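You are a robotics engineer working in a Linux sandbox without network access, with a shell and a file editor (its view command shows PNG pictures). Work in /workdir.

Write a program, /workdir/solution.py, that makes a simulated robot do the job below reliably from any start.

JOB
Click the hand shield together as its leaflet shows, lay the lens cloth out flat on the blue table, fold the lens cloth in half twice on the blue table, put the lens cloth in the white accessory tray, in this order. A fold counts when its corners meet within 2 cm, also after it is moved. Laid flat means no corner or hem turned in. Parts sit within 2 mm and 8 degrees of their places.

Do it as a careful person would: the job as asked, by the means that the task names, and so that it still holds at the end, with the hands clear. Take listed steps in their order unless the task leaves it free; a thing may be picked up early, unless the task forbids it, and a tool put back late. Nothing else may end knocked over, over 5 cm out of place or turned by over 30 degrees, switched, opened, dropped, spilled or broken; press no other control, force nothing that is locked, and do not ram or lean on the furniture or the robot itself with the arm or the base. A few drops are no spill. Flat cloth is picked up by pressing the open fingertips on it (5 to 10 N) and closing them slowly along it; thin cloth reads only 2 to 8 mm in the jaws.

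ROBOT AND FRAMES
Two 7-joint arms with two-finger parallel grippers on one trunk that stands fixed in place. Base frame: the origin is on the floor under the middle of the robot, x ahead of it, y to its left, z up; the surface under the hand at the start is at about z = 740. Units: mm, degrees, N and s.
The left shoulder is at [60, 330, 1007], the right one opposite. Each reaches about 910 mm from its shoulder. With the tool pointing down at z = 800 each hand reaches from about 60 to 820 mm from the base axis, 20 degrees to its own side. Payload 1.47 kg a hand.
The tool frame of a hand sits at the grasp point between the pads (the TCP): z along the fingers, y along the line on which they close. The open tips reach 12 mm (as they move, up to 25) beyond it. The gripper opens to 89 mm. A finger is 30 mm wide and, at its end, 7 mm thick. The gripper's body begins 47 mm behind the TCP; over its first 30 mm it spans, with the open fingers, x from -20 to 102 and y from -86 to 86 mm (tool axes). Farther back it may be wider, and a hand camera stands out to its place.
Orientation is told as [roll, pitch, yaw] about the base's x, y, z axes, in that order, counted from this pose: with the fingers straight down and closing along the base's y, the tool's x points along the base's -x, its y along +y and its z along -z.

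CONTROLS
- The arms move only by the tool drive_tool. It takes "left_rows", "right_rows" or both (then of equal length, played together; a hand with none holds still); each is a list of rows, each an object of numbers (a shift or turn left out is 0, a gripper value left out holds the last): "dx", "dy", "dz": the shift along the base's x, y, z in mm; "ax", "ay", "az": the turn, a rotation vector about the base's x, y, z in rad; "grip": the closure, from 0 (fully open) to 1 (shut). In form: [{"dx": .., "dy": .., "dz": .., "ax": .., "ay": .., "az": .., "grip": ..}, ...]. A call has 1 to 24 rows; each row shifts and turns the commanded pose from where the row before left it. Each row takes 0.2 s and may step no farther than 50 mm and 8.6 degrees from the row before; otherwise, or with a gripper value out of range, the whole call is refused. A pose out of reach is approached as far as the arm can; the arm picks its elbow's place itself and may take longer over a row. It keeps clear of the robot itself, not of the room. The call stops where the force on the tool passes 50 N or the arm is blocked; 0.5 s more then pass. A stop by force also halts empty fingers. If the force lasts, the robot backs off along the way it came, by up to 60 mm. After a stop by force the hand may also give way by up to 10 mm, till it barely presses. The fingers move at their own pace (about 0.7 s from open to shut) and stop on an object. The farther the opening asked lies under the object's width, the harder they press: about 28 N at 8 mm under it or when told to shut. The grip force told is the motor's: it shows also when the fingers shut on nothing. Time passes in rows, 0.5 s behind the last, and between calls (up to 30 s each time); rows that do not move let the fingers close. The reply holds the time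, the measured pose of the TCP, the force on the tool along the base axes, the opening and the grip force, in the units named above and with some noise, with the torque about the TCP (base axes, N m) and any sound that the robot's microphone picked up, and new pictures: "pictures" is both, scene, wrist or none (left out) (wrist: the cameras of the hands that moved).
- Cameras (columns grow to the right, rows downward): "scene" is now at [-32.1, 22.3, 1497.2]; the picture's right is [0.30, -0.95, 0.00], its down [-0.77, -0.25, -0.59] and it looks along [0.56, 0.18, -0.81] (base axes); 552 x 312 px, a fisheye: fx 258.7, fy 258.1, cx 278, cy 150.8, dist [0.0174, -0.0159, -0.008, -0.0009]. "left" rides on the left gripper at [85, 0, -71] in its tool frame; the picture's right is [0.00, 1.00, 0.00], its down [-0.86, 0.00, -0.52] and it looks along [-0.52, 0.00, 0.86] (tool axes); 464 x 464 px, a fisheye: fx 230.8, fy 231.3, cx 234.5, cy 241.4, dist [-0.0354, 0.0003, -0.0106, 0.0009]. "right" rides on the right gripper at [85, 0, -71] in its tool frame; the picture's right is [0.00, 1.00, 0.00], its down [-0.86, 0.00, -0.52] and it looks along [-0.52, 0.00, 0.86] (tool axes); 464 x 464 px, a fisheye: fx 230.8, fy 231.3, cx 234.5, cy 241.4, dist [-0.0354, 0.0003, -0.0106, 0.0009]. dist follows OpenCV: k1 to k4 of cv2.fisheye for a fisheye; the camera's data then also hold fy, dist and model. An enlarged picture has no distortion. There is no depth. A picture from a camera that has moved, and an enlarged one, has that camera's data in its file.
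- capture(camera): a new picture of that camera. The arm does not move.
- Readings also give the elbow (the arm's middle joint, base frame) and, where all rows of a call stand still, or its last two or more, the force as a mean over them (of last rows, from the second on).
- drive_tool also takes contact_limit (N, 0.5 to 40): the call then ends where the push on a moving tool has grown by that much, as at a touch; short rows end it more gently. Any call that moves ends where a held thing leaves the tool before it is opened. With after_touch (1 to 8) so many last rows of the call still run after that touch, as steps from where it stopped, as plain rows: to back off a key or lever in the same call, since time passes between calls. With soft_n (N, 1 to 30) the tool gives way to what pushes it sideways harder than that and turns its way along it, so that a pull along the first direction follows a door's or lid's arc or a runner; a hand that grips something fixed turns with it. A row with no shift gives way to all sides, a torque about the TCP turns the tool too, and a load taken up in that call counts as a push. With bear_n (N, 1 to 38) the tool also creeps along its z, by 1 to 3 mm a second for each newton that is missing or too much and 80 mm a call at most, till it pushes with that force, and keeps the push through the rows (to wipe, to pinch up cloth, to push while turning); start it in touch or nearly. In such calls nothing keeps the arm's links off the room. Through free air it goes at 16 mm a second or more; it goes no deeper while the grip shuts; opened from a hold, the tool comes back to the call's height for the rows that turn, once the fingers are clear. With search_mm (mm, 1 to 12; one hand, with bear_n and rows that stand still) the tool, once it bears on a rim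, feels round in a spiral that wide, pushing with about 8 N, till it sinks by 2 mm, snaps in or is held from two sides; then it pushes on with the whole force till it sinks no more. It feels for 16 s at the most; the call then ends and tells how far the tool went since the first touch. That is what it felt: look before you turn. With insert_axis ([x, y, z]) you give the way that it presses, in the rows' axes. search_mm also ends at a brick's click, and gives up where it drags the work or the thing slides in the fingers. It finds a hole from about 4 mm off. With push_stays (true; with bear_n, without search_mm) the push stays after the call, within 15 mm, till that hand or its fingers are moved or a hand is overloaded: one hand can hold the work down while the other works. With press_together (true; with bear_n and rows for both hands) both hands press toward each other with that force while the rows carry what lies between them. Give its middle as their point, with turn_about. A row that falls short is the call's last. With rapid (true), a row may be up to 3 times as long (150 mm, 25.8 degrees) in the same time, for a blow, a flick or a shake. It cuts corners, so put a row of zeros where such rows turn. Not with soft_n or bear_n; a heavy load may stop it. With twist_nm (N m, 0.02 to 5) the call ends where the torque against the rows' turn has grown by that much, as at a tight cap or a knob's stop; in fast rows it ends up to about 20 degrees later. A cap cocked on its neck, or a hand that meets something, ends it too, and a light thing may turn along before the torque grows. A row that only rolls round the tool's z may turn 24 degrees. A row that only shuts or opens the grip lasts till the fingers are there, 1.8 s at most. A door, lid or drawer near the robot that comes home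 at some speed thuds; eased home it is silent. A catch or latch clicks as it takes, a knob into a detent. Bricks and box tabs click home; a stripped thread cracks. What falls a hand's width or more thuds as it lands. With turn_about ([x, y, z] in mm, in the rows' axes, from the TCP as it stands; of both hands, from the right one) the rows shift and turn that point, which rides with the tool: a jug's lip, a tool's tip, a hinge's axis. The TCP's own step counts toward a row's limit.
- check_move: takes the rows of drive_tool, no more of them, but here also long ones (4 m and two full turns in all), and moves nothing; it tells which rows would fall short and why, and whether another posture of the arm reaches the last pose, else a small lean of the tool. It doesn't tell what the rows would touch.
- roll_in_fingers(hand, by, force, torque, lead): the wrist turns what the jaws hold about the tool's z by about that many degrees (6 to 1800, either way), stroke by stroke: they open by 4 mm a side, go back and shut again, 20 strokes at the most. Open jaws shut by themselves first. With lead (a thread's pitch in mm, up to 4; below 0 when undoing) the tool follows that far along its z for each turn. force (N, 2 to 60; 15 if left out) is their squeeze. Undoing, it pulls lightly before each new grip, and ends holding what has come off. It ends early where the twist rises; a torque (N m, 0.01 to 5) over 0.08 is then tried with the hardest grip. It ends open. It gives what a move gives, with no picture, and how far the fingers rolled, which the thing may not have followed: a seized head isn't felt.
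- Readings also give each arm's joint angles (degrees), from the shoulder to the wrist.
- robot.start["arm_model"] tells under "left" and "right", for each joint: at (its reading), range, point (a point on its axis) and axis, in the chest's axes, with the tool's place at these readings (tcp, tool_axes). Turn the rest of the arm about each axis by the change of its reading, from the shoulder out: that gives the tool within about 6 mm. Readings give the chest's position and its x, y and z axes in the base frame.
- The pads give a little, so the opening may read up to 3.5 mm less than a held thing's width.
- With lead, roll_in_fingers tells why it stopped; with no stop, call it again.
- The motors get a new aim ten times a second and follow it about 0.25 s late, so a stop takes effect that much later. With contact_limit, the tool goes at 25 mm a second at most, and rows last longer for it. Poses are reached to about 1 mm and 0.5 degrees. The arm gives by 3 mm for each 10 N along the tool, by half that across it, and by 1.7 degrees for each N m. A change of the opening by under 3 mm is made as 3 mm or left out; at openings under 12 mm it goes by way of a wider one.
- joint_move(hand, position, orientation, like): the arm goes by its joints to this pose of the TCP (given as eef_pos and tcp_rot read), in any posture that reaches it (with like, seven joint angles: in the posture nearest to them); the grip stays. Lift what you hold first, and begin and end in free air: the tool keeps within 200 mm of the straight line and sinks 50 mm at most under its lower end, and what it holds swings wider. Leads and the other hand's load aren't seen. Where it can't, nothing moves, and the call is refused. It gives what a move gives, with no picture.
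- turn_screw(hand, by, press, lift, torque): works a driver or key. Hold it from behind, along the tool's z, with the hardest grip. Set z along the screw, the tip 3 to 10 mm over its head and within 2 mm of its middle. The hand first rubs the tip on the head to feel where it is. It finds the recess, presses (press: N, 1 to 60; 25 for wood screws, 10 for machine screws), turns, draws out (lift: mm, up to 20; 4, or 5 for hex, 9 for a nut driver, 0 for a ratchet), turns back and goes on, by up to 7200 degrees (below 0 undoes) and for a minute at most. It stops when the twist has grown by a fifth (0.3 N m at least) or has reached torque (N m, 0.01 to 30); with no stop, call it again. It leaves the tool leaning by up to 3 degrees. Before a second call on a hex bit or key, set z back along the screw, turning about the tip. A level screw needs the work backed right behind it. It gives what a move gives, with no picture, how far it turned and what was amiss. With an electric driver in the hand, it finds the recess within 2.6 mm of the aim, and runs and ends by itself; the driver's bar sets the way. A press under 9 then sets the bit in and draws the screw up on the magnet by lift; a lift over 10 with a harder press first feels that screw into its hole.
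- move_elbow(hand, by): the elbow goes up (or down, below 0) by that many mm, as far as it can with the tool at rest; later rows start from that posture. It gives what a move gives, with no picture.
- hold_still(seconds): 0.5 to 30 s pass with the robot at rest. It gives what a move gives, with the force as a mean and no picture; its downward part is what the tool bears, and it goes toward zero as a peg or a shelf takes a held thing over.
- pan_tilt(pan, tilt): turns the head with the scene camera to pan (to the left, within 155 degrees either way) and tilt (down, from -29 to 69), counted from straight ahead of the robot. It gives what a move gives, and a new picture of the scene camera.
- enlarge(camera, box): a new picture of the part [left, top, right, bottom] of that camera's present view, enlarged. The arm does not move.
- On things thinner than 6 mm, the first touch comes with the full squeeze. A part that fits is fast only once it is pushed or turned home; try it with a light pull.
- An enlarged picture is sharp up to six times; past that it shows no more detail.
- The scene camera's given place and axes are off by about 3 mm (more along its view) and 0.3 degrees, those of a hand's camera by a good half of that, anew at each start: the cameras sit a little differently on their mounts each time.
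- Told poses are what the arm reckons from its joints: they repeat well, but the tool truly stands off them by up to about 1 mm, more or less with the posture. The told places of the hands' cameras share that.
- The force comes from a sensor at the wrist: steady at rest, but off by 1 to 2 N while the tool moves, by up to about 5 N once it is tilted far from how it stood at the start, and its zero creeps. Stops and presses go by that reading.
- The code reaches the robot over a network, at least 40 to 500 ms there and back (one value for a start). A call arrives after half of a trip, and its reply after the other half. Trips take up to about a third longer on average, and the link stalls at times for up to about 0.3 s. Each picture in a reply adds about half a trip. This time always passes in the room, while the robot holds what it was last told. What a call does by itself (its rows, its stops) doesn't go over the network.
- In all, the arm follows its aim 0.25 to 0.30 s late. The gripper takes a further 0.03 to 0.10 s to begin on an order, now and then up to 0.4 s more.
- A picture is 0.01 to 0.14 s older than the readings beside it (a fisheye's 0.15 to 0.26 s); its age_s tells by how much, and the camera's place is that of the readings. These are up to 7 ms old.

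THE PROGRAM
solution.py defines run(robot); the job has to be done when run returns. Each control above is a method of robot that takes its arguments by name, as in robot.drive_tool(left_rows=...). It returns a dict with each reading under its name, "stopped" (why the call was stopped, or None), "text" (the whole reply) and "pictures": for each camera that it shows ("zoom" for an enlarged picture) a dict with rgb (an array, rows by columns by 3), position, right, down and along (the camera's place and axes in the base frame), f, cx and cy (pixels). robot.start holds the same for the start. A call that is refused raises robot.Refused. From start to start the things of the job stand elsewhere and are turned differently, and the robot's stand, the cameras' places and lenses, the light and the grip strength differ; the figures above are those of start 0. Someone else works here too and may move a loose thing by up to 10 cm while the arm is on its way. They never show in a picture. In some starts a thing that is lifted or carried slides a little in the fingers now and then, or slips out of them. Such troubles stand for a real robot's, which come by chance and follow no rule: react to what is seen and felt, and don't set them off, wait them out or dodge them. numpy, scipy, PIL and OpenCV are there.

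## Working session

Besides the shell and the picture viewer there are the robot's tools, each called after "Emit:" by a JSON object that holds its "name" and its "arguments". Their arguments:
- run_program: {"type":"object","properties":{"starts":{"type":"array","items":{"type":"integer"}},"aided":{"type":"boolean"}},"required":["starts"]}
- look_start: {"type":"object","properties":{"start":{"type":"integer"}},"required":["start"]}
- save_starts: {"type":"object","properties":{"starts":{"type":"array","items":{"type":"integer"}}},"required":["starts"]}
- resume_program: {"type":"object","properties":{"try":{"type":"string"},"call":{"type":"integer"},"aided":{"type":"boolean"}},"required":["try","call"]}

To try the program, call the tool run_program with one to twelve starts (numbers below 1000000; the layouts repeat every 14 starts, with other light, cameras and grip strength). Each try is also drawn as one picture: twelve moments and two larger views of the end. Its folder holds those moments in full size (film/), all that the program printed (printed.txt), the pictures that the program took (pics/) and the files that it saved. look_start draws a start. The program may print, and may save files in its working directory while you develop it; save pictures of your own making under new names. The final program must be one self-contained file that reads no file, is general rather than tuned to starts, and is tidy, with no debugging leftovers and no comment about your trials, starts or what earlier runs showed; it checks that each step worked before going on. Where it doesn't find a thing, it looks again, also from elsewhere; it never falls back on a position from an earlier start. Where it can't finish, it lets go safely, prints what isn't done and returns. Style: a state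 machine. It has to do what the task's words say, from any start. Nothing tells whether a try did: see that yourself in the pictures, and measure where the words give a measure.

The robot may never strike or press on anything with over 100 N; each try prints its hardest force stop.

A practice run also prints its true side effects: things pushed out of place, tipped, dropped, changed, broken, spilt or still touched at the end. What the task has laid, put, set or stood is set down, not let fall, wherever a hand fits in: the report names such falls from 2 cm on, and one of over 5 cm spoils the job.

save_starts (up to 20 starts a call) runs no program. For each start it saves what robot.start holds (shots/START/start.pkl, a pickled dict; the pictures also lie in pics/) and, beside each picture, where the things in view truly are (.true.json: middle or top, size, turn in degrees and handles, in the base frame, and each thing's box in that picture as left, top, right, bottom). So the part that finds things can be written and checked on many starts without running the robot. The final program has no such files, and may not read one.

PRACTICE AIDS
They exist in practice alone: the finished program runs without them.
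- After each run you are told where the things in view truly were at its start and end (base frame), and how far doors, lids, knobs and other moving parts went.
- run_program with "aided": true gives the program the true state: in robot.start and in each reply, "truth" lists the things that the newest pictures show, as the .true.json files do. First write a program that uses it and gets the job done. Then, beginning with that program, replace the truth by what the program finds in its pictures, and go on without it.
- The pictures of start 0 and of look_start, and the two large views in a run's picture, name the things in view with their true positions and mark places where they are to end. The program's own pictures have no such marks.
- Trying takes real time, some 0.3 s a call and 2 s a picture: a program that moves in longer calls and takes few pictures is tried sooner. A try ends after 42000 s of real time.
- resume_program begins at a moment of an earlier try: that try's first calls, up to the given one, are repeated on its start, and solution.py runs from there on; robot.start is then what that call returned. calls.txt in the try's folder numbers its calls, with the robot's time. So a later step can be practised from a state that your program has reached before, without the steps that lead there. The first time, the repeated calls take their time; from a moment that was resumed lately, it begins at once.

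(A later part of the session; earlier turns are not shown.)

```bash
cd /workdir/dev; cat top.py; cat pat.py; cat e35.py; cat e36.py; cat lab.py; cat dbg.py
```

```text
# ---------------------------------------------------------------- the job

SHIELD_STATES = "PREPARE SURVEY_BOARD FIND_PART STAND_GRIP_UP PICK_PART LINE_UP SEAT_PART CHECK_PART CLEAR_HANDS".split()
CLOTH_STATES = """JUDGE_CLOTH SPREAD_CLOTH LAY_BACK TURN_CLOTH SLIDE_CLOTH FOLD_ONCE SHIFT_STRIP TAKE_STRIP FOLD_AGAIN
                  TAKE_FOLD STOW_CLOTH FREE_CLOTH""".split()
State = Enum("State", SHIELD_STATES + ["MAKE_ROOM"] + CLOTH_STATES + ["RETURN_TRAY", "WITHDRAW", "DONE"])
CLOTH_STEPS = ("lay the lens cloth out flat", "fold it in half", "fold it in half again", "put it in the tray")
REMEDIES = (State.LAY_BACK, State.TURN_CLOTH)  # for a cloth that is spread out but not yet flat
PATIENCE = 5000.0  # s


class Job:
    """The state machine. Each state is the method of its name, which gives the next state or raises a Trouble."""

    def __init__(self, robot):
        self.rig = Rig(robot)
        self.shield = self.tray = self.cloth = None
        self.troubles = Counter()
        self.tries = self.rounds = self.slides = self.cloth_steps = 0
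        self.remedies, self.loose_corners = iter(REMEDIES), None

    def run(self):
        state = State.PREPARE
        while state is not State.DONE:
            try:
                state = getattr(self, state.name.lower())()
            except (Trouble, self.rig.robot.Refused) as trouble:
                print(f"{state.name}: {trouble}")
                self.troubles[state] += 1
                state = self.recover(state)
        undone = self.undone()
        print("Not done: " + "; ".join(undone) if undone else "The job is done.")

    def recover(self, state):
        """The state that follows a trouble."""
        if state.name in SHIELD_STATES:
            if self.troubles.total() > 30:
                return State.WITHDRAW
            if state is State.PREPARE:
                return state
            again = state in (State.LINE_UP, State.SEAT_PART) and self.shield.holding and not self.rig.snapped
            return State.LINE_UP if again and self.tries < 3 else State.CLEAR_HANDS
        if state.name in CLOTH_STATES:
            lost = max(self.troubles[State.JUDGE_CLOTH], self.troubles[State.FREE_CLOTH]) > 5
            return State.RETURN_TRAY if lost else State.FREE_CLOTH
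        if self.troubles[state] < 3:
            return state
        return {State.MAKE_ROOM: State.RETURN_TRAY, State.RETURN_TRAY: State.WITHDRAW, State.WITHDRAW: State.DONE}[state]

    def undone(self):
        steps = [f"put in the {part.model.name}" for part in (self.shield.todo if self.shield else PARTS)]
        steps += CLOTH_STEPS[self.cloth_steps:]
        if self.tray and self.tray.home and not self.tray.stands_at(self.tray.home):
            steps.append("put the tray back")
        return steps

    # ---- the hand shield

    def prepare(self):
        for arm in self.rig.arms:
            calibrate(arm)
        self.shield = Shield(self.rig)
        self.shield.helper.park()
        return State.SURVEY_BOARD

    def survey_board(self):
        if self.troubles.total() >= 22:
            return State.WITHDRAW
        self.shield.survey()
        self.shield.check()
        return self.next_part()

    def next_part(self):
        return State.FIND_PART if self.shield.todo else State.MAKE_ROOM

    def find_part(self):
        self.shield.find()
        return State.STAND_GRIP_UP if self.shield.part.model is GRIP and self.shield.found.tilt > 45 else State.PICK_PART

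    def stand_grip_up(self):
        self.shield.stand_up()
        return State.SURVEY_BOARD

    def pick_part(self):
        self.tries = 0
        return State.SEAT_PART if self.shield.pick() else State.LINE_UP

    def line_up(self):
        tries, self.tries = self.tries, 3
        if not self.shield.size_up():
            raise Trouble("the part has slid in the fingers")
        self.shield.line_up()
        self.tries = tries + 1
        self.shield.enter()
        return State.SEAT_PART

    def seat_part(self):
        self.shield.seat()
        return State.CHECK_PART

    def check_part(self):
        if not self.shield.check():
            raise Trouble("the part does not sit in its place")
        return self.next_part()

    def clear_hands(self):
        shield = self.shield
        for arm in (shield.arm, shield.helper):
            if arm.loaded and not self.rig.snapped and not (arm is shield.arm and shield.helper.loaded):
                shield.put_back(arm)
            elif arm.position[2] < 1000:
                shield.let_go(arm)
            if arm is shield.helper or shield.helper.loaded:
                arm.park()
        return State.SURVEY_BOARD

    # ---- the lens cloth

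    def make_room(self):
        rig = self.rig
        rig.right.park()
        if self.cloth is None:
            zone = Zone(rig.left, self.shield.outline)
            self.tray = Tray(rig, zone)
            self.cloth = Cloth(rig, zone, self.tray)
        self.tray.slide_to(self.tray.aside)
        return State.JUDGE_CLOTH

    def judge_cloth(self):
        """Look at the cloth and choose what brings it nearer to lying flat."""
        cloth, self.cloth_steps = self.cloth, 0
        if self.rig.last["t"] > PATIENCE:
            return State.RETURN_TRAY
        cloth.survey()
        self.troubles[State.JUDGE_CLOTH] = self.troubles[State.FREE_CLOTH] = 0
        if cloth.spread_out and not cloth.placed and self.slides < 4:
            return State.SLIDE_CLOTH
        self.slides = 0
        if cloth.flat:
            self.cloth_steps = 1
            return State.FOLD_ONCE
        return next(self.remedies, State.SPREAD_CLOTH) if cloth.spread_out else State.SPREAD_CLOTH

    def spread_cloth(self):
        toward, self.loose_corners = self.loose_corners, None
        self.rounds, self.remedies = self.rounds + 1, iter(REMEDIES)
        self.cloth.trail(self.rounds % 2 == 0, toward)
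        self.cloth.take_tail()
        self.cloth.take_next_corner()
        self.cloth.spread()
        return State.JUDGE_CLOTH

    def lay_back(self):
        self.cloth.lay_back()
        return State.JUDGE_CLOTH

    def turn_cloth(self):
        self.cloth.turn_round()
        return State.JUDGE_CLOTH

    def slide_cloth(self):
        self.slides += 1
        self.cloth.slide(firmly=self.slides > 1)
        return State.JUDGE_CLOTH

    def fold_once(self):
        cloth, self.remedies, self.tries = self.cloth, iter(REMEDIES), 0
        cloth.fold_once()
        self.loose_corners = 135
        cloth.survey()
        if not cloth.halved:
            raise Trouble("the halves do not lie on each other")
        cloth.strip_length = max(measures(cloth.corners)[0], SIDE - 3)
        self.cloth_steps = 2
        return State.SHIFT_STRIP

    def judge_strip(self):
        """Look at the cloth that is folded once, and choose what comes next."""
        self.tries += 1
        self.cloth.survey()
        if not self.cloth.halved or self.tries > 7:
            raise Trouble("the strip is not fit for the second fold")
        return State.TAKE_STRIP if self.cloth.juts_out else State.SHIFT_STRIP

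    def shift_strip(self):
        self.cloth.shift_strip()
        return self.judge_strip()

    def take_strip(self):
        if self.cloth.take_strip():
            return State.FOLD_AGAIN
        slip_off(self.rig.arms)
        self.cloth.clear_right()
        return self.judge_strip()

    def fold_again(self):
        self.cloth.fold_again()
        self.tray.slide_to(self.tray.aside)
        self.tries = 0
        return self.judge_quarters()

    def judge_quarters(self):
        """Look at the cloth that is folded twice."""
        self.tries += 1
        self.cloth.survey()
        if not self.cloth.quartered():
            raise Trouble("the quarters do not lie on each other")
        self.cloth_steps = 3
        return State.TAKE_FOLD

    def take_fold(self):
        if self.cloth.take_fold() or (self.tries > 2 and has_cloth(self.rig.left)):
            return State.STOW_CLOTH
        self.cloth.release_fold()
        if self.tries > 3:
            raise Trouble("the fingers do not catch the fold")
        return self.judge_quarters()

    def stow_cloth(self):
        self.cloth.stow()
        self.loose_corners = -135
        if not self.cloth.stowed:
            raise Trouble("the cloth does not lie folded in the tray")
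        self.cloth_steps = 4
        return State.RETURN_TRAY

    def free_cloth(self):
        self.cloth.set_down()
        return State.JUDGE_CLOTH

    def return_tray(self):
        if self.tray and self.tray.home:
            self.tray.slide_to(self.tray.home)
        return State.WITHDRAW

    def withdraw(self):
        for arm in self.rig.arms:
            if arm.position[2] < TABLE + 120:
                arm.drive(arm.rows(opening=min(arm.opening + 12, 88)) + arm.rows(arm.aim + 90 * UP))
            arm.park()
        return State.DONE


def run(robot):
    Job(robot).run()
def pat(cloth, corner, force=4, rows=8):
    left = cloth.left; place = stance(at(corner.top - 8 * corner.outward, TABLE + 3), 270)
    follow({left: [shifted(place, dz=45), shifted(place, dz=6)]}, 120, opening=0)
    press({left: rows * [{}]}, force)
    with suppress(Slip): left.move(left.aim + 60 * UP)
    left.sync()
def run(robot):
    lab = Lab(robot, '044_start148', [1, 0, 2, 3]); c = lab.cloth; job = lab.job
    job.tray.home = level(c.zone(230, 450), TABLE, 15)
    job.tray.slide_to(job.tray.aside); c.survey(); lab.say('start', lab.size())
    k = c.open_corner(False); pat(c, k); lab.say('pat', k.scatter)
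    job.tries = 0; lab.play(job.judge_quarters(), until=('DONE', 'FREE_CLOTH'))
CAP = 1520
import json
def true_k(rig):
    t = truth(rig.last, 'lens cloth')
    return None if not t else np.array(t['own_corners'], float)
def note_k(job, tag, still=True, **more):
    rig = job.rig
    if still: rig.drive({rig.left: STILL[:1]})
    k = true_k(rig)
    if k is None or not hasattr(job, 'ids'): log('  K', tag, 'unseen'); return
    t = truth(rig.last, 'lens cloth')
    k = k[job.ids] - np.r_[job.cloth.zone.origin, 740]; c = job.cloth.corners
    rec = dict(tag=tag, t=rig.last['t'], pic=SEEN['n'], k=k.tolist(), rect=None if c is None else (c - job.cloth.zone.origin).tolist(), top=t['top_z'] - 740, open=t['lies_open'],
               misfit=None if c is None else [float(m) for m in job.cloth.shape.misfit(c)], w=[a.opening for a in (rig.right, rig.left)],
               tips=[(tip_of(a) - np.r_[job.cloth.zone.origin, 740]).tolist() for a in (rig.right, rig.left)], **more)
    with open('fold.jsonl', 'a') as f: print(json.dumps(rec), file=f)
    log('  K', tag, k.round().astype(int).tolist(), 'all %.0f' % max(length(a - b) for a in k for b in k), more)
    return k
JOB = {}
def _q(self, in_tray=False):
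    job = JOB['job']; fills = bool(self.fills((134, 160), (134, 160), (16, 10, 20))); more = {}; c = None
    def look():
        try:
            c = self.open_corner(in_tray); return c, dict(scatter=round(float(c.scatter), 1), curl=round(float(c.curl), 1))
        except Trouble as e: return None, dict(err=str(e))
    if self.fills((120, 175), (120, 175), 30): c, more = look()
    if c is not None and not in_tray and job.tries == 1:
        note_k(job, 'packet0', fills=fills, **more); pat(self, c); c, more = look()
    ok = fills and more.get('scatter', 99) < (17 if in_tray else 15)
    k = note_k(job, 'stowed' if in_tray else 'packet', fills=fills, ok=ok, **more)
    return ok or (not in_tray and k is not None and self.corners is not None and max(length(a - b) for a in k for b in k) < 28)
Cloth.quartered = _q
_wrap_method(Cloth, 'shift_strip', lambda s, r: note_k(JOB['job'], 'shifted', False))
_wrap_method(Cloth, 'take_strip', lambda s, r: note_k(JOB['job'], 'taken', False))
_wrap_method(Cloth, 'take_fold', lambda s, r: note_k(JOB['job'], 'pinched', False))
_wrap_method(Cloth, 'lower_corner', lambda s, r, arm: note_k(JOB['job'], 'lower_' + arm.name, False, seen=(r - s.zone.origin).tolist()))
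_slip_off = slip_off
def slip_off(arms):
    note_k(JOB['job'], 'laid', False); _slip_off(arms)
class Trial(Job):
    def fold_once(self):
        rig, cloth = self.rig, self.cloth; JOB['job'] = self
        rig.drive({rig.left: STILL[:1]}); k = true_k(rig)
        if k is not None:
            c = k[:, :2].mean(0)
            self.ids = [int(np.argmax((k[:, :2] - c) @ heading(a))) for a in (-135, 135, -45, 45)]  # top near, top far, low near, low far
        note_k(self, 'flat', False)
        try: return Job.fold_once(self)
        finally: note_k(self, 'strip', ok=bool(cloth.halved))
    def stow_cloth(self):
        Job.stow_cloth(self)
        return State.JUDGE_CLOTH if self.rig.last['t'] < CAP - 450 else State.RETURN_TRAY
    def spread_cloth(self):
        if self.rig.last['t'] > CAP - 300: return State.RETURN_TRAY
        return Job.spread_cloth(self)
def run(robot):
    global PATIENCE
    PATIENCE = CAP - 130
    Trial(robot).run()
# fold experiments on resumed runs
class Lab:
    def __init__(self, robot, folder, ids=None):
        self.job = resumed(robot, folder); self.rig, self.cloth = self.job.rig, self.job.cloth; self.ids = ids
        if ids is None:
            self.rig.drive({self.rig.left: STILL[:1]}); k = true_k(self.rig); c = k[:, :2].mean(0)
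            self.ids = [int(np.argmax((k[:, :2] - c) @ heading(a))) for a in (-135, 135, -45, 45)]
    def say(self, tag, *more, still=True):
        if still: self.rig.drive({self.rig.left: STILL[:1]})
        k = true_k(self.rig)[self.ids] - np.r_[self.cloth.zone.origin, 740]
        print(tag, 't%.0f' % self.rig.last['t'], str(k.round().astype(int).tolist()).replace(', ', ','), 'all %.0f' % max(length(a - b) for a in k for b in k), *more); return k
    def size(self):
        c = self.cloth; return '' if c.corners is None else '%s %s' % (np.round(measures(c.corners)), np.round(c.shape.misfit(c.corners)))
    def play(self, state, until=('RETURN_TRAY', 'FREE_CLOTH')):
        while state.name not in until:
            name = state.name
            try: state = getattr(self.job, name.lower())()
            except Trouble as e: print('!!', name, e); self.say(name, self.size()); return
            self.say(name, self.size(), self.rig.right.opening, self.rig.left.opening)
_oc = Cloth.open_corner
def _ocl(self, in_tray):
    c = _oc(self, in_tray); log('  open corner scatter %.1f curl %.1f' % (c.scatter, c.curl)); return c
Cloth.open_corner = _ocl
# ---- development only
import os, pickle
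def log(*a):
    with open('log.txt', 'a') as f: print(*a, file=f)
def keep(name, obj):
    pickle.dump(obj, open(name + '.pkl', 'wb'))
def truth(o, name):
    for t in o.get('truth') or []:
        if t['name'] == name: return t
_note = Rig.note
def _n(self, r):
    _note(self, r)
    s = 't%.1f' % r.get('t', -1)
    for a in self.arms:
        k = np.r_[a.position * 8, a.opening, a.axes.ravel() * 50, a.force]
        if np.abs(getattr(a, '_k', 1e9) - k).max() > 1.5:
            a._k = k
            s += f" {a.name[0]} {a.reading('eef_pos')} {a.reading('tcp_rot')} F{a.reading('wrist_force')} T{a.reading('torque')} w{a.opening}/{a.reading('grasp_force')} J{[int(j) for j in a.reading('joint angles')]}".replace(', ', ',')
    known = ('t:', 'left_', 'right_', 'chest', 'head', 'pictures', 'left joints', 'right joints', 'stops so')
    extra = [l for l in r.get('text', '').split('\n') if not l.startswith(known)]
    log(s, str(r.get('stopped') or '')[:70], ' | '.join(l[:200] for l in extra if l != r.get('stopped')))
    return r
Rig.note = _n
SEEN = {'n': 0, 'truth': None}
def _cap(self, camera):
    r = self.robot.capture(camera=camera); SEEN['truth'] = r.get('truth'); return r['pictures'][camera]
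def _enl(self, camera, box):
    r = self.robot.enlarge(camera=camera, box=box); SEEN['truth'] = r.get('truth'); return r['pictures']['zoom']
Rig.capture, Rig.enlarge = _cap, _enl
_look = Arm.look
def _l(self, points=None):
    import inspect
    pic = _look(self, points); SEEN['n'] += 1
    names = [f.function for f in inspect.stack()[1:3]]; tag = '%03d_%s' % (SEEN['n'], names[1] if names[0] in ('look_down', 'see', 'look_over') else names[0])
    keep('p_' + tag, (pic, self.position, self.axes, self.opening, SEEN['truth']))
    log('  pic', tag, *[f"{t['name'].split()[1]}{t['centre']}y{t['yaw']}t{t['tilt']}".replace('.0', '').replace(', ', ',') for t in SEEN['truth'] or [] if any(k in t['name'] for k in ('glass', 'shield'))] if LOG_PARTS else [cloth_line(SEEN['truth'])])
    return pic
Arm.look = _l
LOG_PARTS = True
_fit = Model.fit
def _f(self, pic, pose, free=(0, 1, 5), reaches=(8, 4, 2, 1.5), front=np.inf):
    import inspect
    p, s = _fit(self, pic, pose, free, reaches, front)
    if inspect.stack()[1].function != 'locate':
        d = pose.inverse() @ p; log('    fit', self.name, np.round(p.origin, 1), 'yaw %.1f' % p.yaw, 'moved', np.round(d.origin, 2), np.round(np.degrees(rotvec(d.axes)), 1), 'share %.2f' % s)
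    return p, s
Model.fit = _f
_loc = Model.locate
def _lc(self, pic, *guess):
    p, s = _loc(self, pic, *guess); log('    locate', self.name, np.round(p(self.size * UP / 2), 1), 'yaw %.1f tilt %.1f share %.2f' % (p.yaw, p.tilt, s)); return p, s
Model.locate = _lc
def cloth_line(T):
    t = next((t for t in T or [] if t['name'] == 'lens cloth'), None)
    if not t: return ''
    k = np.array(t['own_corners']); k = (k - np.r_[SEEN.get('o', (0, 0)), 740]).round().astype(int)
    D = lambda i, j: length(k[i] - k[j])
    return 'cloth %s top %d open %.2f pairs %d %d | %d %d all %d' % (str(k.tolist()).replace(', ', ','), t['top_z'] - 740, t['lies_open'], D(0, 1), D(2, 3), D(1, 2), D(3, 0), max(D(i, j) for i in range(4) for j in range(i)))
def ct(rig, tag):
    log('  ct', tag, cloth_line(rig.last.get('truth')))
def peek(rig, tag, xy, h=150):
    pic = SEEN.get('scene') or rig.capture('scene'); SEEN['scene'] = pic
    rig.enlarge('scene', box_round(pic, np.r_[square(xy, 180, TABLE), square(xy, 160, TABLE + h)])); log('  peek', tag, cloth_line(SEEN['truth']))
import traceback
def _wrap_method(cls, name, after=None):
    f = getattr(cls, name)
    def g(self, *a, **k):
        r = f(self, *a, **k); after(self, r, *a, **k); return r
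    setattr(cls, name, g)
def _shape_line(self, r):
    s = '  shape t%.0f area %.2f' % (self.rig.last['t'], self.shape.area / SIDE ** 2)
    if self.corners is not None:
        s += ' rect %s size %s misfit %s' % (str(np.round(self.corners - self.zone.origin).astype(int).tolist()).replace(', ', ','), np.round(measures(self.corners)), np.round(self.shape.misfit(self.corners)))
    log(s)
_wrap_method(Cloth, 'survey', _shape_line)
_wrap_method(Cloth, 'stretch', lambda s, r: log('  stretch', round(s.span), round(r)))
for _m in ('trail', 'comb', 'shift_strip', 'take_strip', 'fold_again', 'stow'):
    _wrap_method(Cloth, _m, (lambda m: lambda s, r, *a, **k: ct(s.rig, m))(_m))
_wrap_method(Cloth, 'lower_corner', lambda s, r, arm: log('  lower', arm.name, np.round(r - s.zone.origin, 1)))
def _zone(self, r, *a):
    SEEN['o'] = self.origin; log('zone', self.origin)
_wrap_method(Zone, '__init__', _zone)
_pinch, _rub, _shut = pinch, rub, shut
def pinch(places, opening):
    r = _pinch(places, opening); log('  pinch', opening, *['%s%s=%.1f/%.0f' % (a.name[0], np.round(p[:2] - SEEN.get('o', 0)).astype(int), a.opening, a.reading('grasp_force')) for a, p in places.items()]); return r
def shut(arms):
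    t = arms[0].rig.last['t']; _shut(arms); log('  shut %.1fs' % (arms[0].rig.last['t'] - t), *['%s=%.1f/%.0f' % (a.name[0], a.opening, a.reading('grasp_force')) for a in arms])
def rub(arm, place, shift, spin, **k):
    log('  rub', np.round(place[:2] - SEEN['o']), np.round(shift), round(spin)); return _rub(arm, place, shift, spin, **k)
_press, _evenly = press, press_evenly
def press_evenly(arms, force):
    global press
    air = {a: (a.force, a.torque) for a in arms}; hist = {a: [] for a in arms}
    def spy(plan, force):
        _press(plan, force)
        for a in arms:
            F, side = a.force - air[a][0], unit(at(a.axes[:, 1], 0))
            hist[a].append('%.0f/%.0fN' % (((TABLE - a.position[2]) * (F @ side) - (a.torque - air[a][1]) @ np.cross(UP, side)) / max(F[2], 4), F[2]))
    press = spy
    try: _evenly(arms, force)
    finally: press = _press
    log('  even', *[a.name[0] + ' ' + ' '.join(h) for a, h in hist.items()])
def _state(name):
    f = getattr(Job, name)
    def g(self):
        global LOG_PARTS
        LOG_PARTS = name.upper() in SHIELD_STATES
        log('==', name.upper(), 't%.0f' % self.rig.last['t'])
        try: return f(self)
        except (Trouble, self.rig.robot.Refused) as e:
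            log('!!', str(e)[:150]); raise
        except Exception as e:
            log('!! CRASH', traceback.format_exc()); raise Trouble('crash')
    setattr(Job, name, g)
for _s in State:
    if _s is not State.DONE: _state(_s.name.lower())
def corner_shot(cloth, k, off):
    L, c = cloth.left, cloth.corners[k]; axes = tool(270)
    L.travel(at(c + off, TABLE + 150) - axes @ CAMERA_IN_TOOL, axes); L.look(square(c - 0.25 * np.array(off), 38, TABLE))
_cal = calibrate
def calibrate(arm):
    _cal(arm); log('calib', arm.name, np.round(arm.eye - CAMERA_IN_TOOL, 1), np.round(arm.gains, 2))
```

```bash
cd /workdir/dev; cat cloth.py; cat tray.py
```

```text
# ---------------------------------------------------------------- the lens cloth

JUT = -35.0  # where the strip's near end lies when it is taken by its faces
BITE = 17.0  # how far the fingertips then reach in from its sides


class Cloth:
    """Spreading the lens cloth, folding it and drawing it into the tray."""

    def __init__(self, rig, zone, tray):
        self.rig, self.zone, self.tray, self.left, self.right = rig, zone, tray, rig.left, rig.right
        self.outward = azimuth(self.right, zone(60, 60))
        self.shape, self.corners, self.strip_length = None, None, SIDE

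    # ---- looking

    def clear_right(self):
        """Take the right hand out of the picture and out of the left arm's way."""
        now, zone = stance_of(self.right), self.zone
        if now[1] > zone(0, -200)[1] or now[2] < TABLE + 200:
            follow({self.right: [shifted(now, dy=-25, dz=max(0, TABLE + 115 - now[2])), stance(zone(10, -150, 150), now[3], 15, 90)]})
            self.right.travel(*pose_at(self.right, stance(zone(10, -230, 250), 225)))

    def survey(self):
        """Find the cloth's outline from high up, and the rectangle that it fills, if there is one."""
        for u, v in ((170, 195), (130, 420), (120, 60)):
            plan = Plan(look_over(self.left, self.zone(u, v), 350), self.zone(u, v), 235, TABLE + 2)
            with suppress(Trouble):
                self.shape = Shape(plan, (plan.y > self.zone(0, -25)[1]) & (plan.x > self.zone(-25, 0)[0]))
                if self.shape.area > 5000:
                    break
        else:
            raise Trouble("the cloth is not in sight")
        self.corners = None
        with suppress(Trouble):
            corners = self.shape.rectangle()
            if abs(self.shape.area / np.prod(measures(corners)[:2]) - 1) < 0.13:
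                self.corners = corners

    def see(self, arm, point, half):
        """The cloth round a point, as this hand's camera shows it from nearby."""
        arm.drive(STILL[:1])
        close = half < 80
        plan = Plan(arm.look(square(point, half, TABLE) if close else None), point, half + 10, TABLE + 2, 0.5 if close else 1.0)
        free = (plan.y > self.zone(0, 3)[1]) & (plan.x > self.zone(-12, 0)[0]) & (self.tray.distance(np.dstack([plan.x, plan.y])) > 0)
        return Shape(plan, free if close else plan.y > self.zone(0, 3)[1], 20 if close else 6)

    def open_corner(self, in_tray):
        """Look closely at the corner of the folded cloth where its own four corners meet."""
        floor, axes = TABLE + 3 * in_tray, tool(90 if in_tray else 270)
        outward = unit(self.corners[0 if in_tray else 1] - self.corners.mean(0))
        tip = self.shape.extreme(outward)
        self.left.travel(at(tip + 70 * outward, floor + 150) - axes @ CAMERA_IN_TOOL, axes, 0)
        centre = tip - 20 * outward
        plan = Plan(self.left.look(square(centre, 34, floor)), centre, 34, floor + 3, 0.3)
        return OpenCorner(Shape(plan, glare=0.5 if in_tray else 20), outward)

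    def fills(self, depths, widths, slack):
        """Whether the cloth fills a rectangle with sides in these ranges."""
        if self.corners is None:
            return False
        depth, width, _ = measures(self.corners)
        return depths[0] <= depth <= depths[1] and widths[0] <= width <= widths[1] and np.less(self.shape.misfit(self.corners), slack).all()

    @property
    def overhangs(self):
        return self.shape.outline[:, 0].min() < self.zone(-3, 0)[0]

    @property
    def spread_out(self):
        return self.shape.area > 0.5 * SIDE ** 2 and self.fills((170, 320), (215, 320), 50)

    @property
    def flat(self):
        return self.fills((286, 305), (286, 305), (11.5, 8.5, 10.5)) and not self.overhangs

    @property
    def halved(self):
        return self.fills((265 if self.overhangs else 286, 310), (138, 158), (20, 12, 16))

    @property
    def strip_end(self):
        """The strip's near corners, right and left. They are told from the far ones, since they may hang over the front edge."""
        return self.corners[[3, 2]] - self.strip_length * heading(measures(self.corners)[2])

    @property
    def juts_out(self):
        return np.abs(self.strip_end[:, 0] - self.zone(JUT, 0)[0]).max() < 7

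    def quartered(self, in_tray=False):
        """Whether the cloth fills a square of half its side, and its four corners are seen to meet."""
        return self.fills((134, 160), (134, 160), (16, 10, 20)) and self.open_corner(in_tray).scatter < (17 if in_tray else 15)

    @property
    def placed(self):
        """Whether the spread cloth lies where both hands can work on it."""
        corners = self.corners
        grasp = (corners[0] + corners[3]) / 2 + [0, 14] if self.flat else corners[0] + 16
        return (not self.overhangs and reaches(self.right, grasp) and abs(measures(corners)[2]) < 18
                and (corners > self.zone(0, 12)).all() and (corners < self.zone(350, 385)).all())

    @property
    def stowed(self):
        pic = self.tray.find()
        self.shape = Shape(Plan(pic, self.tray.pose.origin, 200, TABLE + 8), glare=2)
        self.corners = self.shape.rectangle()
        return self.tray.distance(self.shape.outline).max() < 0 and self.quartered(in_tray=True)

    # ---- holding

    @property
    def span(self):
        return length(tip_of(self.left) - tip_of(self.right))

    def check_hold(self, arms):
        if not all(map(has_cloth, arms)):
            raise Slip("the cloth has slipped from the fingers")

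    def both(self, pairs, speed=220.0, opening=None):
        """Take the right and the left hand through pairs of stances."""
        follow({self.right: [pair[0] for pair in pairs], self.left: [pair[1] for pair in pairs]}, speed, opening)

    def lifted(self, by):
        return [shifted(stance_of(arm), dz=by) for arm in (self.right, self.left)]

    def foothold(self, arm, shape, target, opening, yaw, lean):
        """The stance for a pinch near a target, with the fingers clear of the front edge, the board and the tray."""
        places = np.dstack([shape.plan.x, shape.plan.y])
        soles = np.array([places + side * (opening / 2 + 8) * heading(yaw + 90) for side in (-1, 0, 1)])
        soles = np.concatenate([soles, soles + 30 * np.sign(lean) * heading(yaw - 180)])
        rim = self.tray.distance(soles)
        room = (soles[:3, ..., 0].min(0) > self.zone(4, 0)[0]) & (soles[..., 1].min(0) > self.zone(0, 11)[1])
        room &= (rim.min(0) > 10) | (rim.max(0) < -14)
        return footing(arm, shape.foothold(target, opening, yaw, lean, room), yaw, lean)

    def take_corners(self, goals):
        """Pinch corners after a closer look. Goals tell for each hand the corner, the way into the cloth, its yaw and its lean."""
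        for opening in (41, 48, 56):
            follow({arm: [shifted(footing(arm, tip + 25 * inward, yaw, lean), dz=95)] for arm, (tip, inward, yaw, lean) in goals.items()},
                   opening=opening)
            places = {}
            for arm, (tip, inward, yaw, lean) in goals.items():
                shape = self.see(arm, tip + 15 * inward, 60)
                tip = shape.extreme(-inward, tip, 40)
                places[arm], goals[arm] = self.foothold(arm, shape, tip, opening, yaw, lean), (tip, shape.inward(tip), yaw, lean)
                if length(places[arm][:2] - tip_of(self.left if arm is self.right else self.right)[:2]) < 100:
                    raise Trouble("the corner lies too close to the other hand")
            goals = {arm: goals[arm] for arm in pinch(places, opening)}
            if not goals:
                return
        raise Trouble("the fingers have not caught the corner")

    def corner(self, way):
        """The outline's corner toward a bearing, and the way into the cloth from there."""
        tip = self.shape.extreme(heading(way))
        return tip, self.shape.inward(tip)

    def set_down(self):
        """Bring what the hands hold over the table, let go of it and take the right hand away."""
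        held = {arm: stance_of(arm) for arm in self.rig.arms if has_cloth(arm)}
        if self.left not in held and self.span < 220:
            follow({self.left: [shifted(stance_of(self.left), dy=220 - self.span, dz=20)]}, 120)
        if held:
            ahead = max(0, self.zone(270, 0)[0] - max(place[0] for place in held.values()))
            follow({arm: [shifted(place, dz=max(0, TABLE + 50 - place[2])), shifted(place, ahead, dz=TABLE + 48 - place[2])]
                    for arm, place in held.items()}, 170)
        low = [arm for arm in self.rig.arms if tip_of(arm)[2] < TABLE + 80]
        if low:
            let_go(low, 45)
        self.clear_right()

    # ---- spreading

    def pair(self, u, v, height, span, lean, yaws=(0, 180)):
        """The stances of the two hands with a hem between them along the front edge."""
        lean = min(lean, np.interp(self.zone.origin[0], [325, 365], [45, 27]))  # close to the trunk, it keeps the arms apart
        return (stance(self.zone(u, v, height), 180 + self.outward + yaws[0], lean, self.outward),
                stance(self.zone(u, v + span, height), yaws[1]))

    def stretch(self):
        """Move the left hand away from the right until the hem between them is taut."""
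        left = self.left
        self.check_hold(self.rig.arms)
        taut = left.move(left.aim + [0, max(262 - self.span, 1), 0], speed=60, contact_limit=3.0)["stopped"]
        return self.span - (6 if taut else 0)

    def comb(self, taut=True, yaws=(0, 180), far=290):
        """Hang the cloth beyond the front edge and draw it over that edge, which opens what is turned in."""
        span = np.clip(self.span - 8, 175, 255 if taut else 320)
        self.both([self.pair(20, 55, 290, span, 42, yaws), self.pair(-48, 55, 285, span, 45, yaws)])
        span = self.stretch() if taut else span
        self.both([self.pair(*step, span, lean, yaws) for *step, lean in ((-48, 50, 100, 42), (0, 45, 58, 30), (far, 40, 48, 25))], 170)
        self.check_hold(self.rig.arms)
        return span

    def loose_end(self, other, toward):
        """The stance for a pinch at the cloth's outermost end, at the one across from it, or at the one toward a bearing."""
        shape, zone = self.shape, self.zone
        out = shape.outline - shape.middle
        reach = np.linalg.norm(out, axis=1) - np.maximum(shape.outline[:, 0] - zone(275, 0)[0], 0)
        if other:
            reach[out @ out[reach.argmax()] > 0] = 0
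        tip = shape.outline[reach.argmax()] if toward is None else shape.extreme(heading(toward))
        if toward is not None or shape.area > 0.57 * SIDE ** 2:  # held at a corner, it would hang with two corners together
            tip = shape.extreme(across(unit(shape.middle - tip)), tip, 85)
        places = [self.foothold(self.left, shape, tip, 42, yaw, lean) for yaw in range(120, 300, 30) for lean in (8, -8)]
        return min(places, key=lambda place: length(place[:2] - tip) + max(0, place[0] + 105 * heading(place[3] - 180)[0] - zone(370, 0)[0]))

    def trail(self, other, toward):
        """Lift the cloth by a loose end and draw it over the front edge, so that a corner comes last."""
        left, zone, place = self.left, self.zone, self.loose_end(other, toward)
        follow({left: [shifted(place, dz=110)]}, opening=42)
        if pinch({left: place}, 42):
            raise Trouble("the fingers have not caught the cloth")
        follow({left: [shifted(place, dz=220)] + [stance(zone(*step), 180) for step in (
            (0, 70, 400), (-60, 30, 380), (-60, 25, 140), (0, 25, 60), (195, 90, 60))]})
        self.check_hold([left])

    def take_tail(self):
        """Draw the trailing cloth on until its last corner lies on the table, and take that with the right hand."""
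        left, right, zone = self.left, self.right, self.zone
        follow({right: [stance(zone(*step), 180 + self.outward, 35, self.outward) for step in ((-10, -100, 150), (0, 15, 115))]}, opening=45)
        for _ in range(7):
            shape = self.see(right, zone(80, 95), 120)
            tip = shape.outline[np.argmax(np.linalg.norm(shape.outline - tip_of(left)[:2], axis=1))]
            short = shape.outline[:, 0].min() < zone(14, 0)[0]
            if not short and tip[1] > zone(0, 30)[1]:
                break
            step = at(28 * heading(25 if short else 70), 36 if short else 0)
            follow({left: [shifted(stance_of(left), *step)]}, 120)
        self.check_hold([left])
        distance, height = length(tip - tip_of(left)[:2]), tip_of(left)[2] - TABLE
        if distance < 145 or distance + 0.75 * height < 235 or not reaches(right, tip + 18 * shape.inward(tip)):
            raise Trouble("no corner trails within reach")
        self.take_corners({right: (tip, shape.inward(tip), 180 + self.outward, 25)})
        if right.opening > 2.65:
            raise Trouble("more than one corner trails")

    def take_next_corner(self):
        """Comb the cloth out, and change the left hand over to the corner that then trails."""
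        self.both([self.lifted(50)])
        self.comb(taut=False)
        let_go([self.left], 45)
        self.survey()
        tip, inward = self.corner(-165)
        distance = length(tip - tip_of(self.right)[:2])
        if distance < 135:
            raise Trouble("the cloth is still doubled")
        if distance < 195:
            follow({self.right: [shifted(stance_of(self.right), dy=-10, dz=85)]})
        self.take_corners({self.left: (tip, inward, 180 + np.clip(bearing(inward), -60 if distance > 195 else 0, 45), 12)})
        follow({self.left: [shifted(stance_of(self.left), dy=max(0, 200 - distance), dz=30)]})

    def spread(self):
        """Comb the cloth out from two neighbouring corners and leave it on the table."""
        self.both([self.lifted(50)])
        self.comb()
        self.set_down()

    def lay_back(self):
        """Lift the cloth by its near corners, lay it toward the robot and let them hang over the front edge."""
        slant, yaws = measures(self.corners)[2], (0, 135)
        self.take_corners({self.right: (*self.corner(slant - 135), 180 + self.outward, 20), self.left: (*self.corner(slant + 135), 135, 12)})
        span = self.span - 4
        self.both([self.lifted(40)])
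        self.both([self.pair(150, 48, 220, span, 25, yaws), self.pair(235, 48, 315, span, 25, yaws)])
        span = self.stretch()
        self.both([self.pair(275, 48, 315, span, 25, yaws)])
        self.both([self.pair(*step, span, lean, yaws) for *step, lean in ((220, 48, 280, 25), (0, 52, 58, 33), (-48, 52, 14, 38))], 150)
        self.rig.drive({arm: arm.rows(opening=45) + STILL[:1] + arm.rows(arm.aim + [-8, 0, 90]) for arm in self.rig.arms})
        self.clear_right()

    def turn_round(self):
        """Lift the cloth by its right side and comb it out from there, which turns it by a quarter."""
        slant = measures(self.corners)[2]
        self.take_corners({self.right: (*self.corner(slant - 135), 170 + self.outward, 20), self.left: (*self.corner(slant - 45), 135, 12)})
        span = self.span - 12
        right = stance(self.zone(30, 50, 250), 190 + self.outward, 40, self.outward)
        self.both([self.lifted(120), (right, stance(right[:3] + at(span * heading(45), 0), 180))])
        self.comb(yaws=(15, 225), far=285)
        self.set_down()

    def slide(self, firmly):
        """Slide the spread cloth to the middle of the zone, drawing it on the line that also turns it straight."""
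        depth, width, slant = measures(self.corners)
        axes, centre = np.array([heading(slant), heading(slant + 90)]), self.corners.mean(0)
        hidden = max(0, SIDE - 6 - depth) if self.overhangs else 0
        shift = self.zone(22 + depth / 2 + hidden, 36 + width / 2) - centre
        moment = -math.radians(slant) * (0.38 * SIDE) ** 2
        if length(shift) < abs(moment) / 190:
            shift = abs(moment) / 190 * unit(shift + [10, 0])
        line = centre + np.clip(moment / length(shift), -95, 95) * across(unit(shift)) + np.arange(200.0)[:, None] * unit(shift)
        beyond = np.maximum(np.abs((line - centre) @ axes.T) - [depth / 2 - 28, width / 2 - 50], 0).sum(1)
        contact = line[np.flatnonzero(beyond <= beyond.min())[-1]]
        contact = np.maximum(contact, self.zone(22, 60))
        rub(self.left, stance(at(contact, TABLE), 180 + slant), shift + math.radians(slant) * across(contact - centre), -slant, firmly=firmly)

    # ---- folding

    def crease(self, grip, u, v, height, way=90.0, pitch=90.0, roll=0.0):
        """The stances of the two hands that hold a crease from this point of the zone along a bearing."""
        span, pitches = grip
        return [stance_from(at(self.zone(u, v) + far * heading(way), TABLE + height + 14 * math.sin(math.radians(abs(lean)))),
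                            turn(at(heading(way), 0), roll) @ tool(way + 180, lean, way), way + 180)
                for far, lean in ((0, min(pitch, pitches[0])), (span, pitches[1]))]

    def fold_once(self):
        """Lift the cloth by both ends of its middle line, draw the halves over the front edge and swing them round to the board."""
        right, left = self.right, self.left
        a, b = self.shape.middles(self.corners) - np.array([[2, 0], [4, 0]])  # the far half tends to come out short
        line, way = unit(b - a), bearing(b - a)
        places = {right: footing(right, a + 14 * line, way + 180, 30), left: footing(left, b - 8 * line, way + 180, -12)}
        follow({arm: [shifted(place, dz=110)] for arm, place in places.items()})
        if pinch(places, 40):
            raise Trouble("the fingers have not caught the cloth")
        held = self.lifted(0)
        grip = length(held[1][:2] - held[0][:2]) - 2, [place[4:] @ line for place in held]
        self.both([self.lifted(135), self.crease(grip, 60, 95, 160), self.crease(grip, -48, 95, 155)], 140)
        self.check_hold(self.rig.arms)
        self.both([self.crease(grip, -48, 95, 85), self.crease(grip, 15, 95, 68)], 110)
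        self.both([self.crease(grip, *step) for step in (
            (55, 95, 45, 84), (70, 95, 28, 70), (72, 95, 20, 55, 40), (68, 90, 16, 42, 36, 10),
            (66, 83, 14, 30, 30, 18), (66, 70, 12, 17, 20, 22), (56, 60, 11, 10, 15, 22), (44, 48, 10, 7, 12, 22))], 130)
        let_go(self.rig.arms)
        self.clear_right()

    def shift_strip(self):
        """Rub the strip straight and toward the robot, until its near end juts out over the front edge."""
        slant, end = measures(self.corners)[2], self.strip_end.mean(0)
        shift = self.zone(JUT, 0)[0] - end[0]
        contact = end + (39 if shift < 0 else 190) * heading(slant)
        sweep = 0 if shift < 0 else 150 * math.radians(slant)
        rub(self.left, footing(self.left, contact, 180 + slant, 12), np.array([shift + 4 * np.sign(shift), -sweep]), -slant, firmly=True)

    def take_strip(self):
        """Take the jutting end by its faces, with a hand at each side. Tells whether each hand has got two layers."""
        arms = self.right, self.left
        hems = [self.shape.hem(heading(90 * arm.side), np.array([self.zone(10, 0)[0], end[1]]))[1] for arm, end in zip(arms, self.strip_end)]

        def jaws(u, inside, height, opening=64.0):
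            return [sideways(arm, [self.zone(u + arm.side, 0)[0], hem - inside * arm.side, TABLE + height * (0.9 + 0.1 * arm.side)], opening, 22)
                    for arm, hem in zip(arms, hems)]

        self.both([jaws(-36, -22, 110), jaws(-34, -18, 15)], opening=64)
        self.both([jaws(-28, -14, -40)], 120)
        self.both([jaws(-28, BITE, -40)], 60)
        plan = {arm: [] for arm in arms}
        for u, height, opening in ((-29.5, -32, 54), (-31, -25, 44), (-32, -17, 34), (-30.5, -10, 24), (-28, -2, 14)):
            for arm, place in zip(arms, jaws(u, BITE, height, opening)):
                plan[arm] += arm.rows(*pose_at(arm, place), opening, count=1)
        self.rig.drive({arm: rows + [{}] for arm, rows in plan.items()})
        shut(arms)
        return all(1.2 < arm.opening < 6 for arm in arms)

    def lower_corner(self, arm):
        """Where the hems of the strip's lower half meet on this hand's side, as it is seen from the hand."""
        back, out = heading(180), heading(90 * arm.side)
        guess = np.array([self.zone(30, 0)[0], tip_of(arm)[1] + BITE * arm.side])
        shape = self.see(arm, guess - 15 * (back + out), 65)
        tip = shape.extreme(back + out, guess, 50)
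        return np.array([shape.hem(back, tip - 35 * out)[0], shape.hem(out, tip - 32 * back)[1]])

    def fold_again(self):
        """Draw the strip's far half over the front edge onto the table, and lay the near half back on it, corner on corner."""
        arms = self.right, self.left
        grasps = np.array([tip_of(arm)[:2] for arm in arms])
        lines = np.array([self.zone(0, 62), self.zone(0, 62 + grasps[1, 1] - grasps[0, 1])])

        def jaws(points, u, height, tilt=0.0):
            return [sideways(arm, at(point + [u, 0], TABLE + height), 0, tilt) for arm, point in zip(arms, points)]

        self.both([jaws(grasps, 3, 40, 15), jaws(lines, 10, 170), jaws(lines, 10, 275), jaws(lines, -55, 280)], 200)
        self.both([jaws(lines, *step) for step in ((-55, 130), (10, 95), (200, 95), (155, 112), (100, 95))], 150)
        self.check_hold(arms)
        corners = np.array([self.lower_corner(arm) for arm in arms])
        goals = np.column_stack([corners[:, 0] + grasps[:, 0] - self.strip_end[:, 0], lines[:, 1] - lines[1, 1] + corners[1, 1] - BITE - 2])
        if goals[0, 0] > self.zone(60, 0)[0] or goals[0, 1] < self.zone(0, 45)[1]:
            raise Trouble("the lower half lies too close to the board")
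        self.both([jaws(goals, 18, 45, 10), jaws(goals, 0, 14, 10)], 100)
        slip_off(arms)
        self.clear_right()

    # ---- stowing

    def take_fold(self):
        """Pinch the second fold: one finger stands on the cloth, the other sweeps up to it. Tells whether they hold all four layers."""
        left, way = self.left, measures(self.corners)[2]
        ahead = heading(way)
        place = stance(at(self.shape.hem(ahead, self.corners[2:].mean(0)) - 9 * ahead, TABLE), way + 90)
        left.travel(*pose_at(left, shifted(place, dz=90)), 38)
        settle({left: shifted(place, dz=12)}, 38)
        press_evenly([left], 8)
        with suppress(Slip):
            press({left: [left.rows(left.aim - at(3.4 * ahead, 0), opening=opening)[0] for opening in (38, 31, 24, 17, 10)] + [{}]}, 8)
            shut([left])
            left.move(left.aim + 15 * UP)
        left.sync()
        return left.opening > 2.4

    def release_fold(self):
        press({self.left: [{}, {}, {"grip": grip_for(40)}, {}]}, 3)
        self.left.move(self.left.aim + 80 * UP)

    def stow(self):
        """Draw the folded cloth round to the tray and in over its rim. The hand turns as the cloth trails behind it."""
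        left, way, entry = self.left, measures(self.corners)[2], heading(self.tray.pose.yaw + 90)
        start, end = tip_of(left)[:2], self.tray.pose.origin[:2] + 58 * entry
        knots = np.array([start, start + 70 * heading(way + 50), end - 250 * entry, end])
        points = interpolate.BSpline(4 * [0] + 4 * [1], knots, 3)(np.linspace(0, 1, 25))
        path = []
        for before, point in zip(points, points[1:]):
            way += math.degrees(length(point - before) / 85 * math.sin(math.radians(bearing(point - before) - way)))
            height = np.interp(length(point - end), [0, 100, 140, 230, 320], [18, 50, 72, 72, 24])
            path.append(stance(at(point, TABLE + height), way + 90))
        follow({left: path}, 160)
        self.check_hold([left])
        self.release_fold()


# ---------------------------------------------------------------- the tray and the free part of the table

def unblue(rgb):
    r, _, b = shades(rgb)
    return np.minimum(r - b, 0)


def blue(rgb):
    r, g, b = shades(rgb)
    return (b > 1.25 * r + 4) & (b > g)


def white(rgb):
    high, low = shades(rgb).max(0), shades(rgb).min(0)
    return (high - low < 0.2 * high) & (high > 90)


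TRAY = Model("white tray", unblue, [slab(220, 220, 0, 30)])


class Zone:
    """The free part of the table: u counts from a finger's width inside its front edge, v from the left edge of the board."""

    def __init__(self, arm, shell):
        guess = shell.mean(0)[:2] + [-234, 114]
        for offset in ((140, 170), (110, 110), (150, 240)):
            plan = Plan(look_over(arm, guess + offset, 350), guess + [130, 120], 250, TABLE, 2.0)
            free = biggest(ndimage.binary_opening((blue(plan.rgb) | yellow(plan.rgb)) & plan.seen, iterations=2))
            if free.sum() * plan.step ** 2 > 70000:
                front = np.median(plan.x[free.argmax(0), 0][free.sum(0) > 100])
                beside = free.any(1) & (np.abs(plan.x[:, 0] - front - 200) < 140)
                edge_y = np.percentile(plan.y[0, free.argmax(1)][beside], 60)
                self.origin = np.array([front + 7, max(edge_y - 2, shell[:, 1].max() + 5)])
                if length(self.origin - guess) < 130:
                    return
        raise Trouble("the free part of the table is not in sight")

    def __call__(self, u, v, height=None):
        return self.origin + [u, v] if height is None else at(self.origin + [u, v], TABLE + height)


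class Tray:
    """The tray stands close to the cloth, so it is slid aside by its rim while the cloth is spread."""

    def __init__(self, rig, zone):
        self.arm, self.zone = rig.left, zone
        self.home = self.pose = None
        self.aside = level(zone(130, 512), TABLE, 0)

    def find(self):
        """Measure where the tray stands, and give the picture."""
        guess = self.zone(190, 440) if self.pose is None else self.pose.origin[:2]
        for offset in ((0, -40), (-40, 40), (20, -130)):
            pic = look_over(self.arm, guess + offset, 330)
            plan = Plan(pic, self.zone(230, 450), (228, 260), TABLE + 22, 2.0)
            off_leaflet = (plan.x < self.zone(375, 0)[0]) | (plan.y > self.zone(0, 330)[1])
            mask = biggest(ndimage.binary_opening(white(plan.rgb) & plan.seen & off_leaflet))
            if hull(mask).sum() * plan.step ** 2 > 30000:
                corners = oblong(plan, mask)
                rough = level(corners.mean(0), TABLE, wrap(bearing(corners[1] - corners[0]), 90))
                pose, share = TRAY.fit(pic, rough, reaches=(14, 8, 6))
                if share > 0.6:
                    self.pose = pose
                    return pic
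        raise Trouble("the tray is not in sight")

    def stands_at(self, goal):
        return length(self.pose.origin - goal.origin) < 12 and abs(wrap(self.pose.yaw - goal.yaw, 90)) < 7

    def slide_to(self, goal):
        """Take the tray by its right rim and slide it until it is seen to stand at the goal."""
        arm = self.arm
        for _ in range(4):
            self.find()
            if self.stands_at(goal):
                self.home = self.home or self.pose
                return
            grasp, release = (Pose(pose([0, -107.5, 38]), tool(pose.yaw + 180)) for pose in (self.pose, goal))
            arm.travel(grasp.origin + 90 * UP, grasp.axes, 36)
            arm.move(grasp.origin + 32 * UP)
            if not arm.feel(grasp.origin, 6.0):
                arm.move(opening=0)
            if 1.5 < arm.opening < 15:
                self.home = self.home or self.pose
                arm.move(release.origin, release.axes, speed=120)
                self.pose = goal
            arm.drive(arm.rows(opening=30) + arm.rows(arm.aim + 85 * UP))
        raise Trouble("the tray does not slide to its place")

    def distance(self, points):
        """How far points lie outside the tray's rim, or inside it if below zero."""
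        return np.abs((points - self.pose.origin[:2]) @ self.pose.axes[:2, :2]).max(-1) - TRAY.size[0] / 2
```

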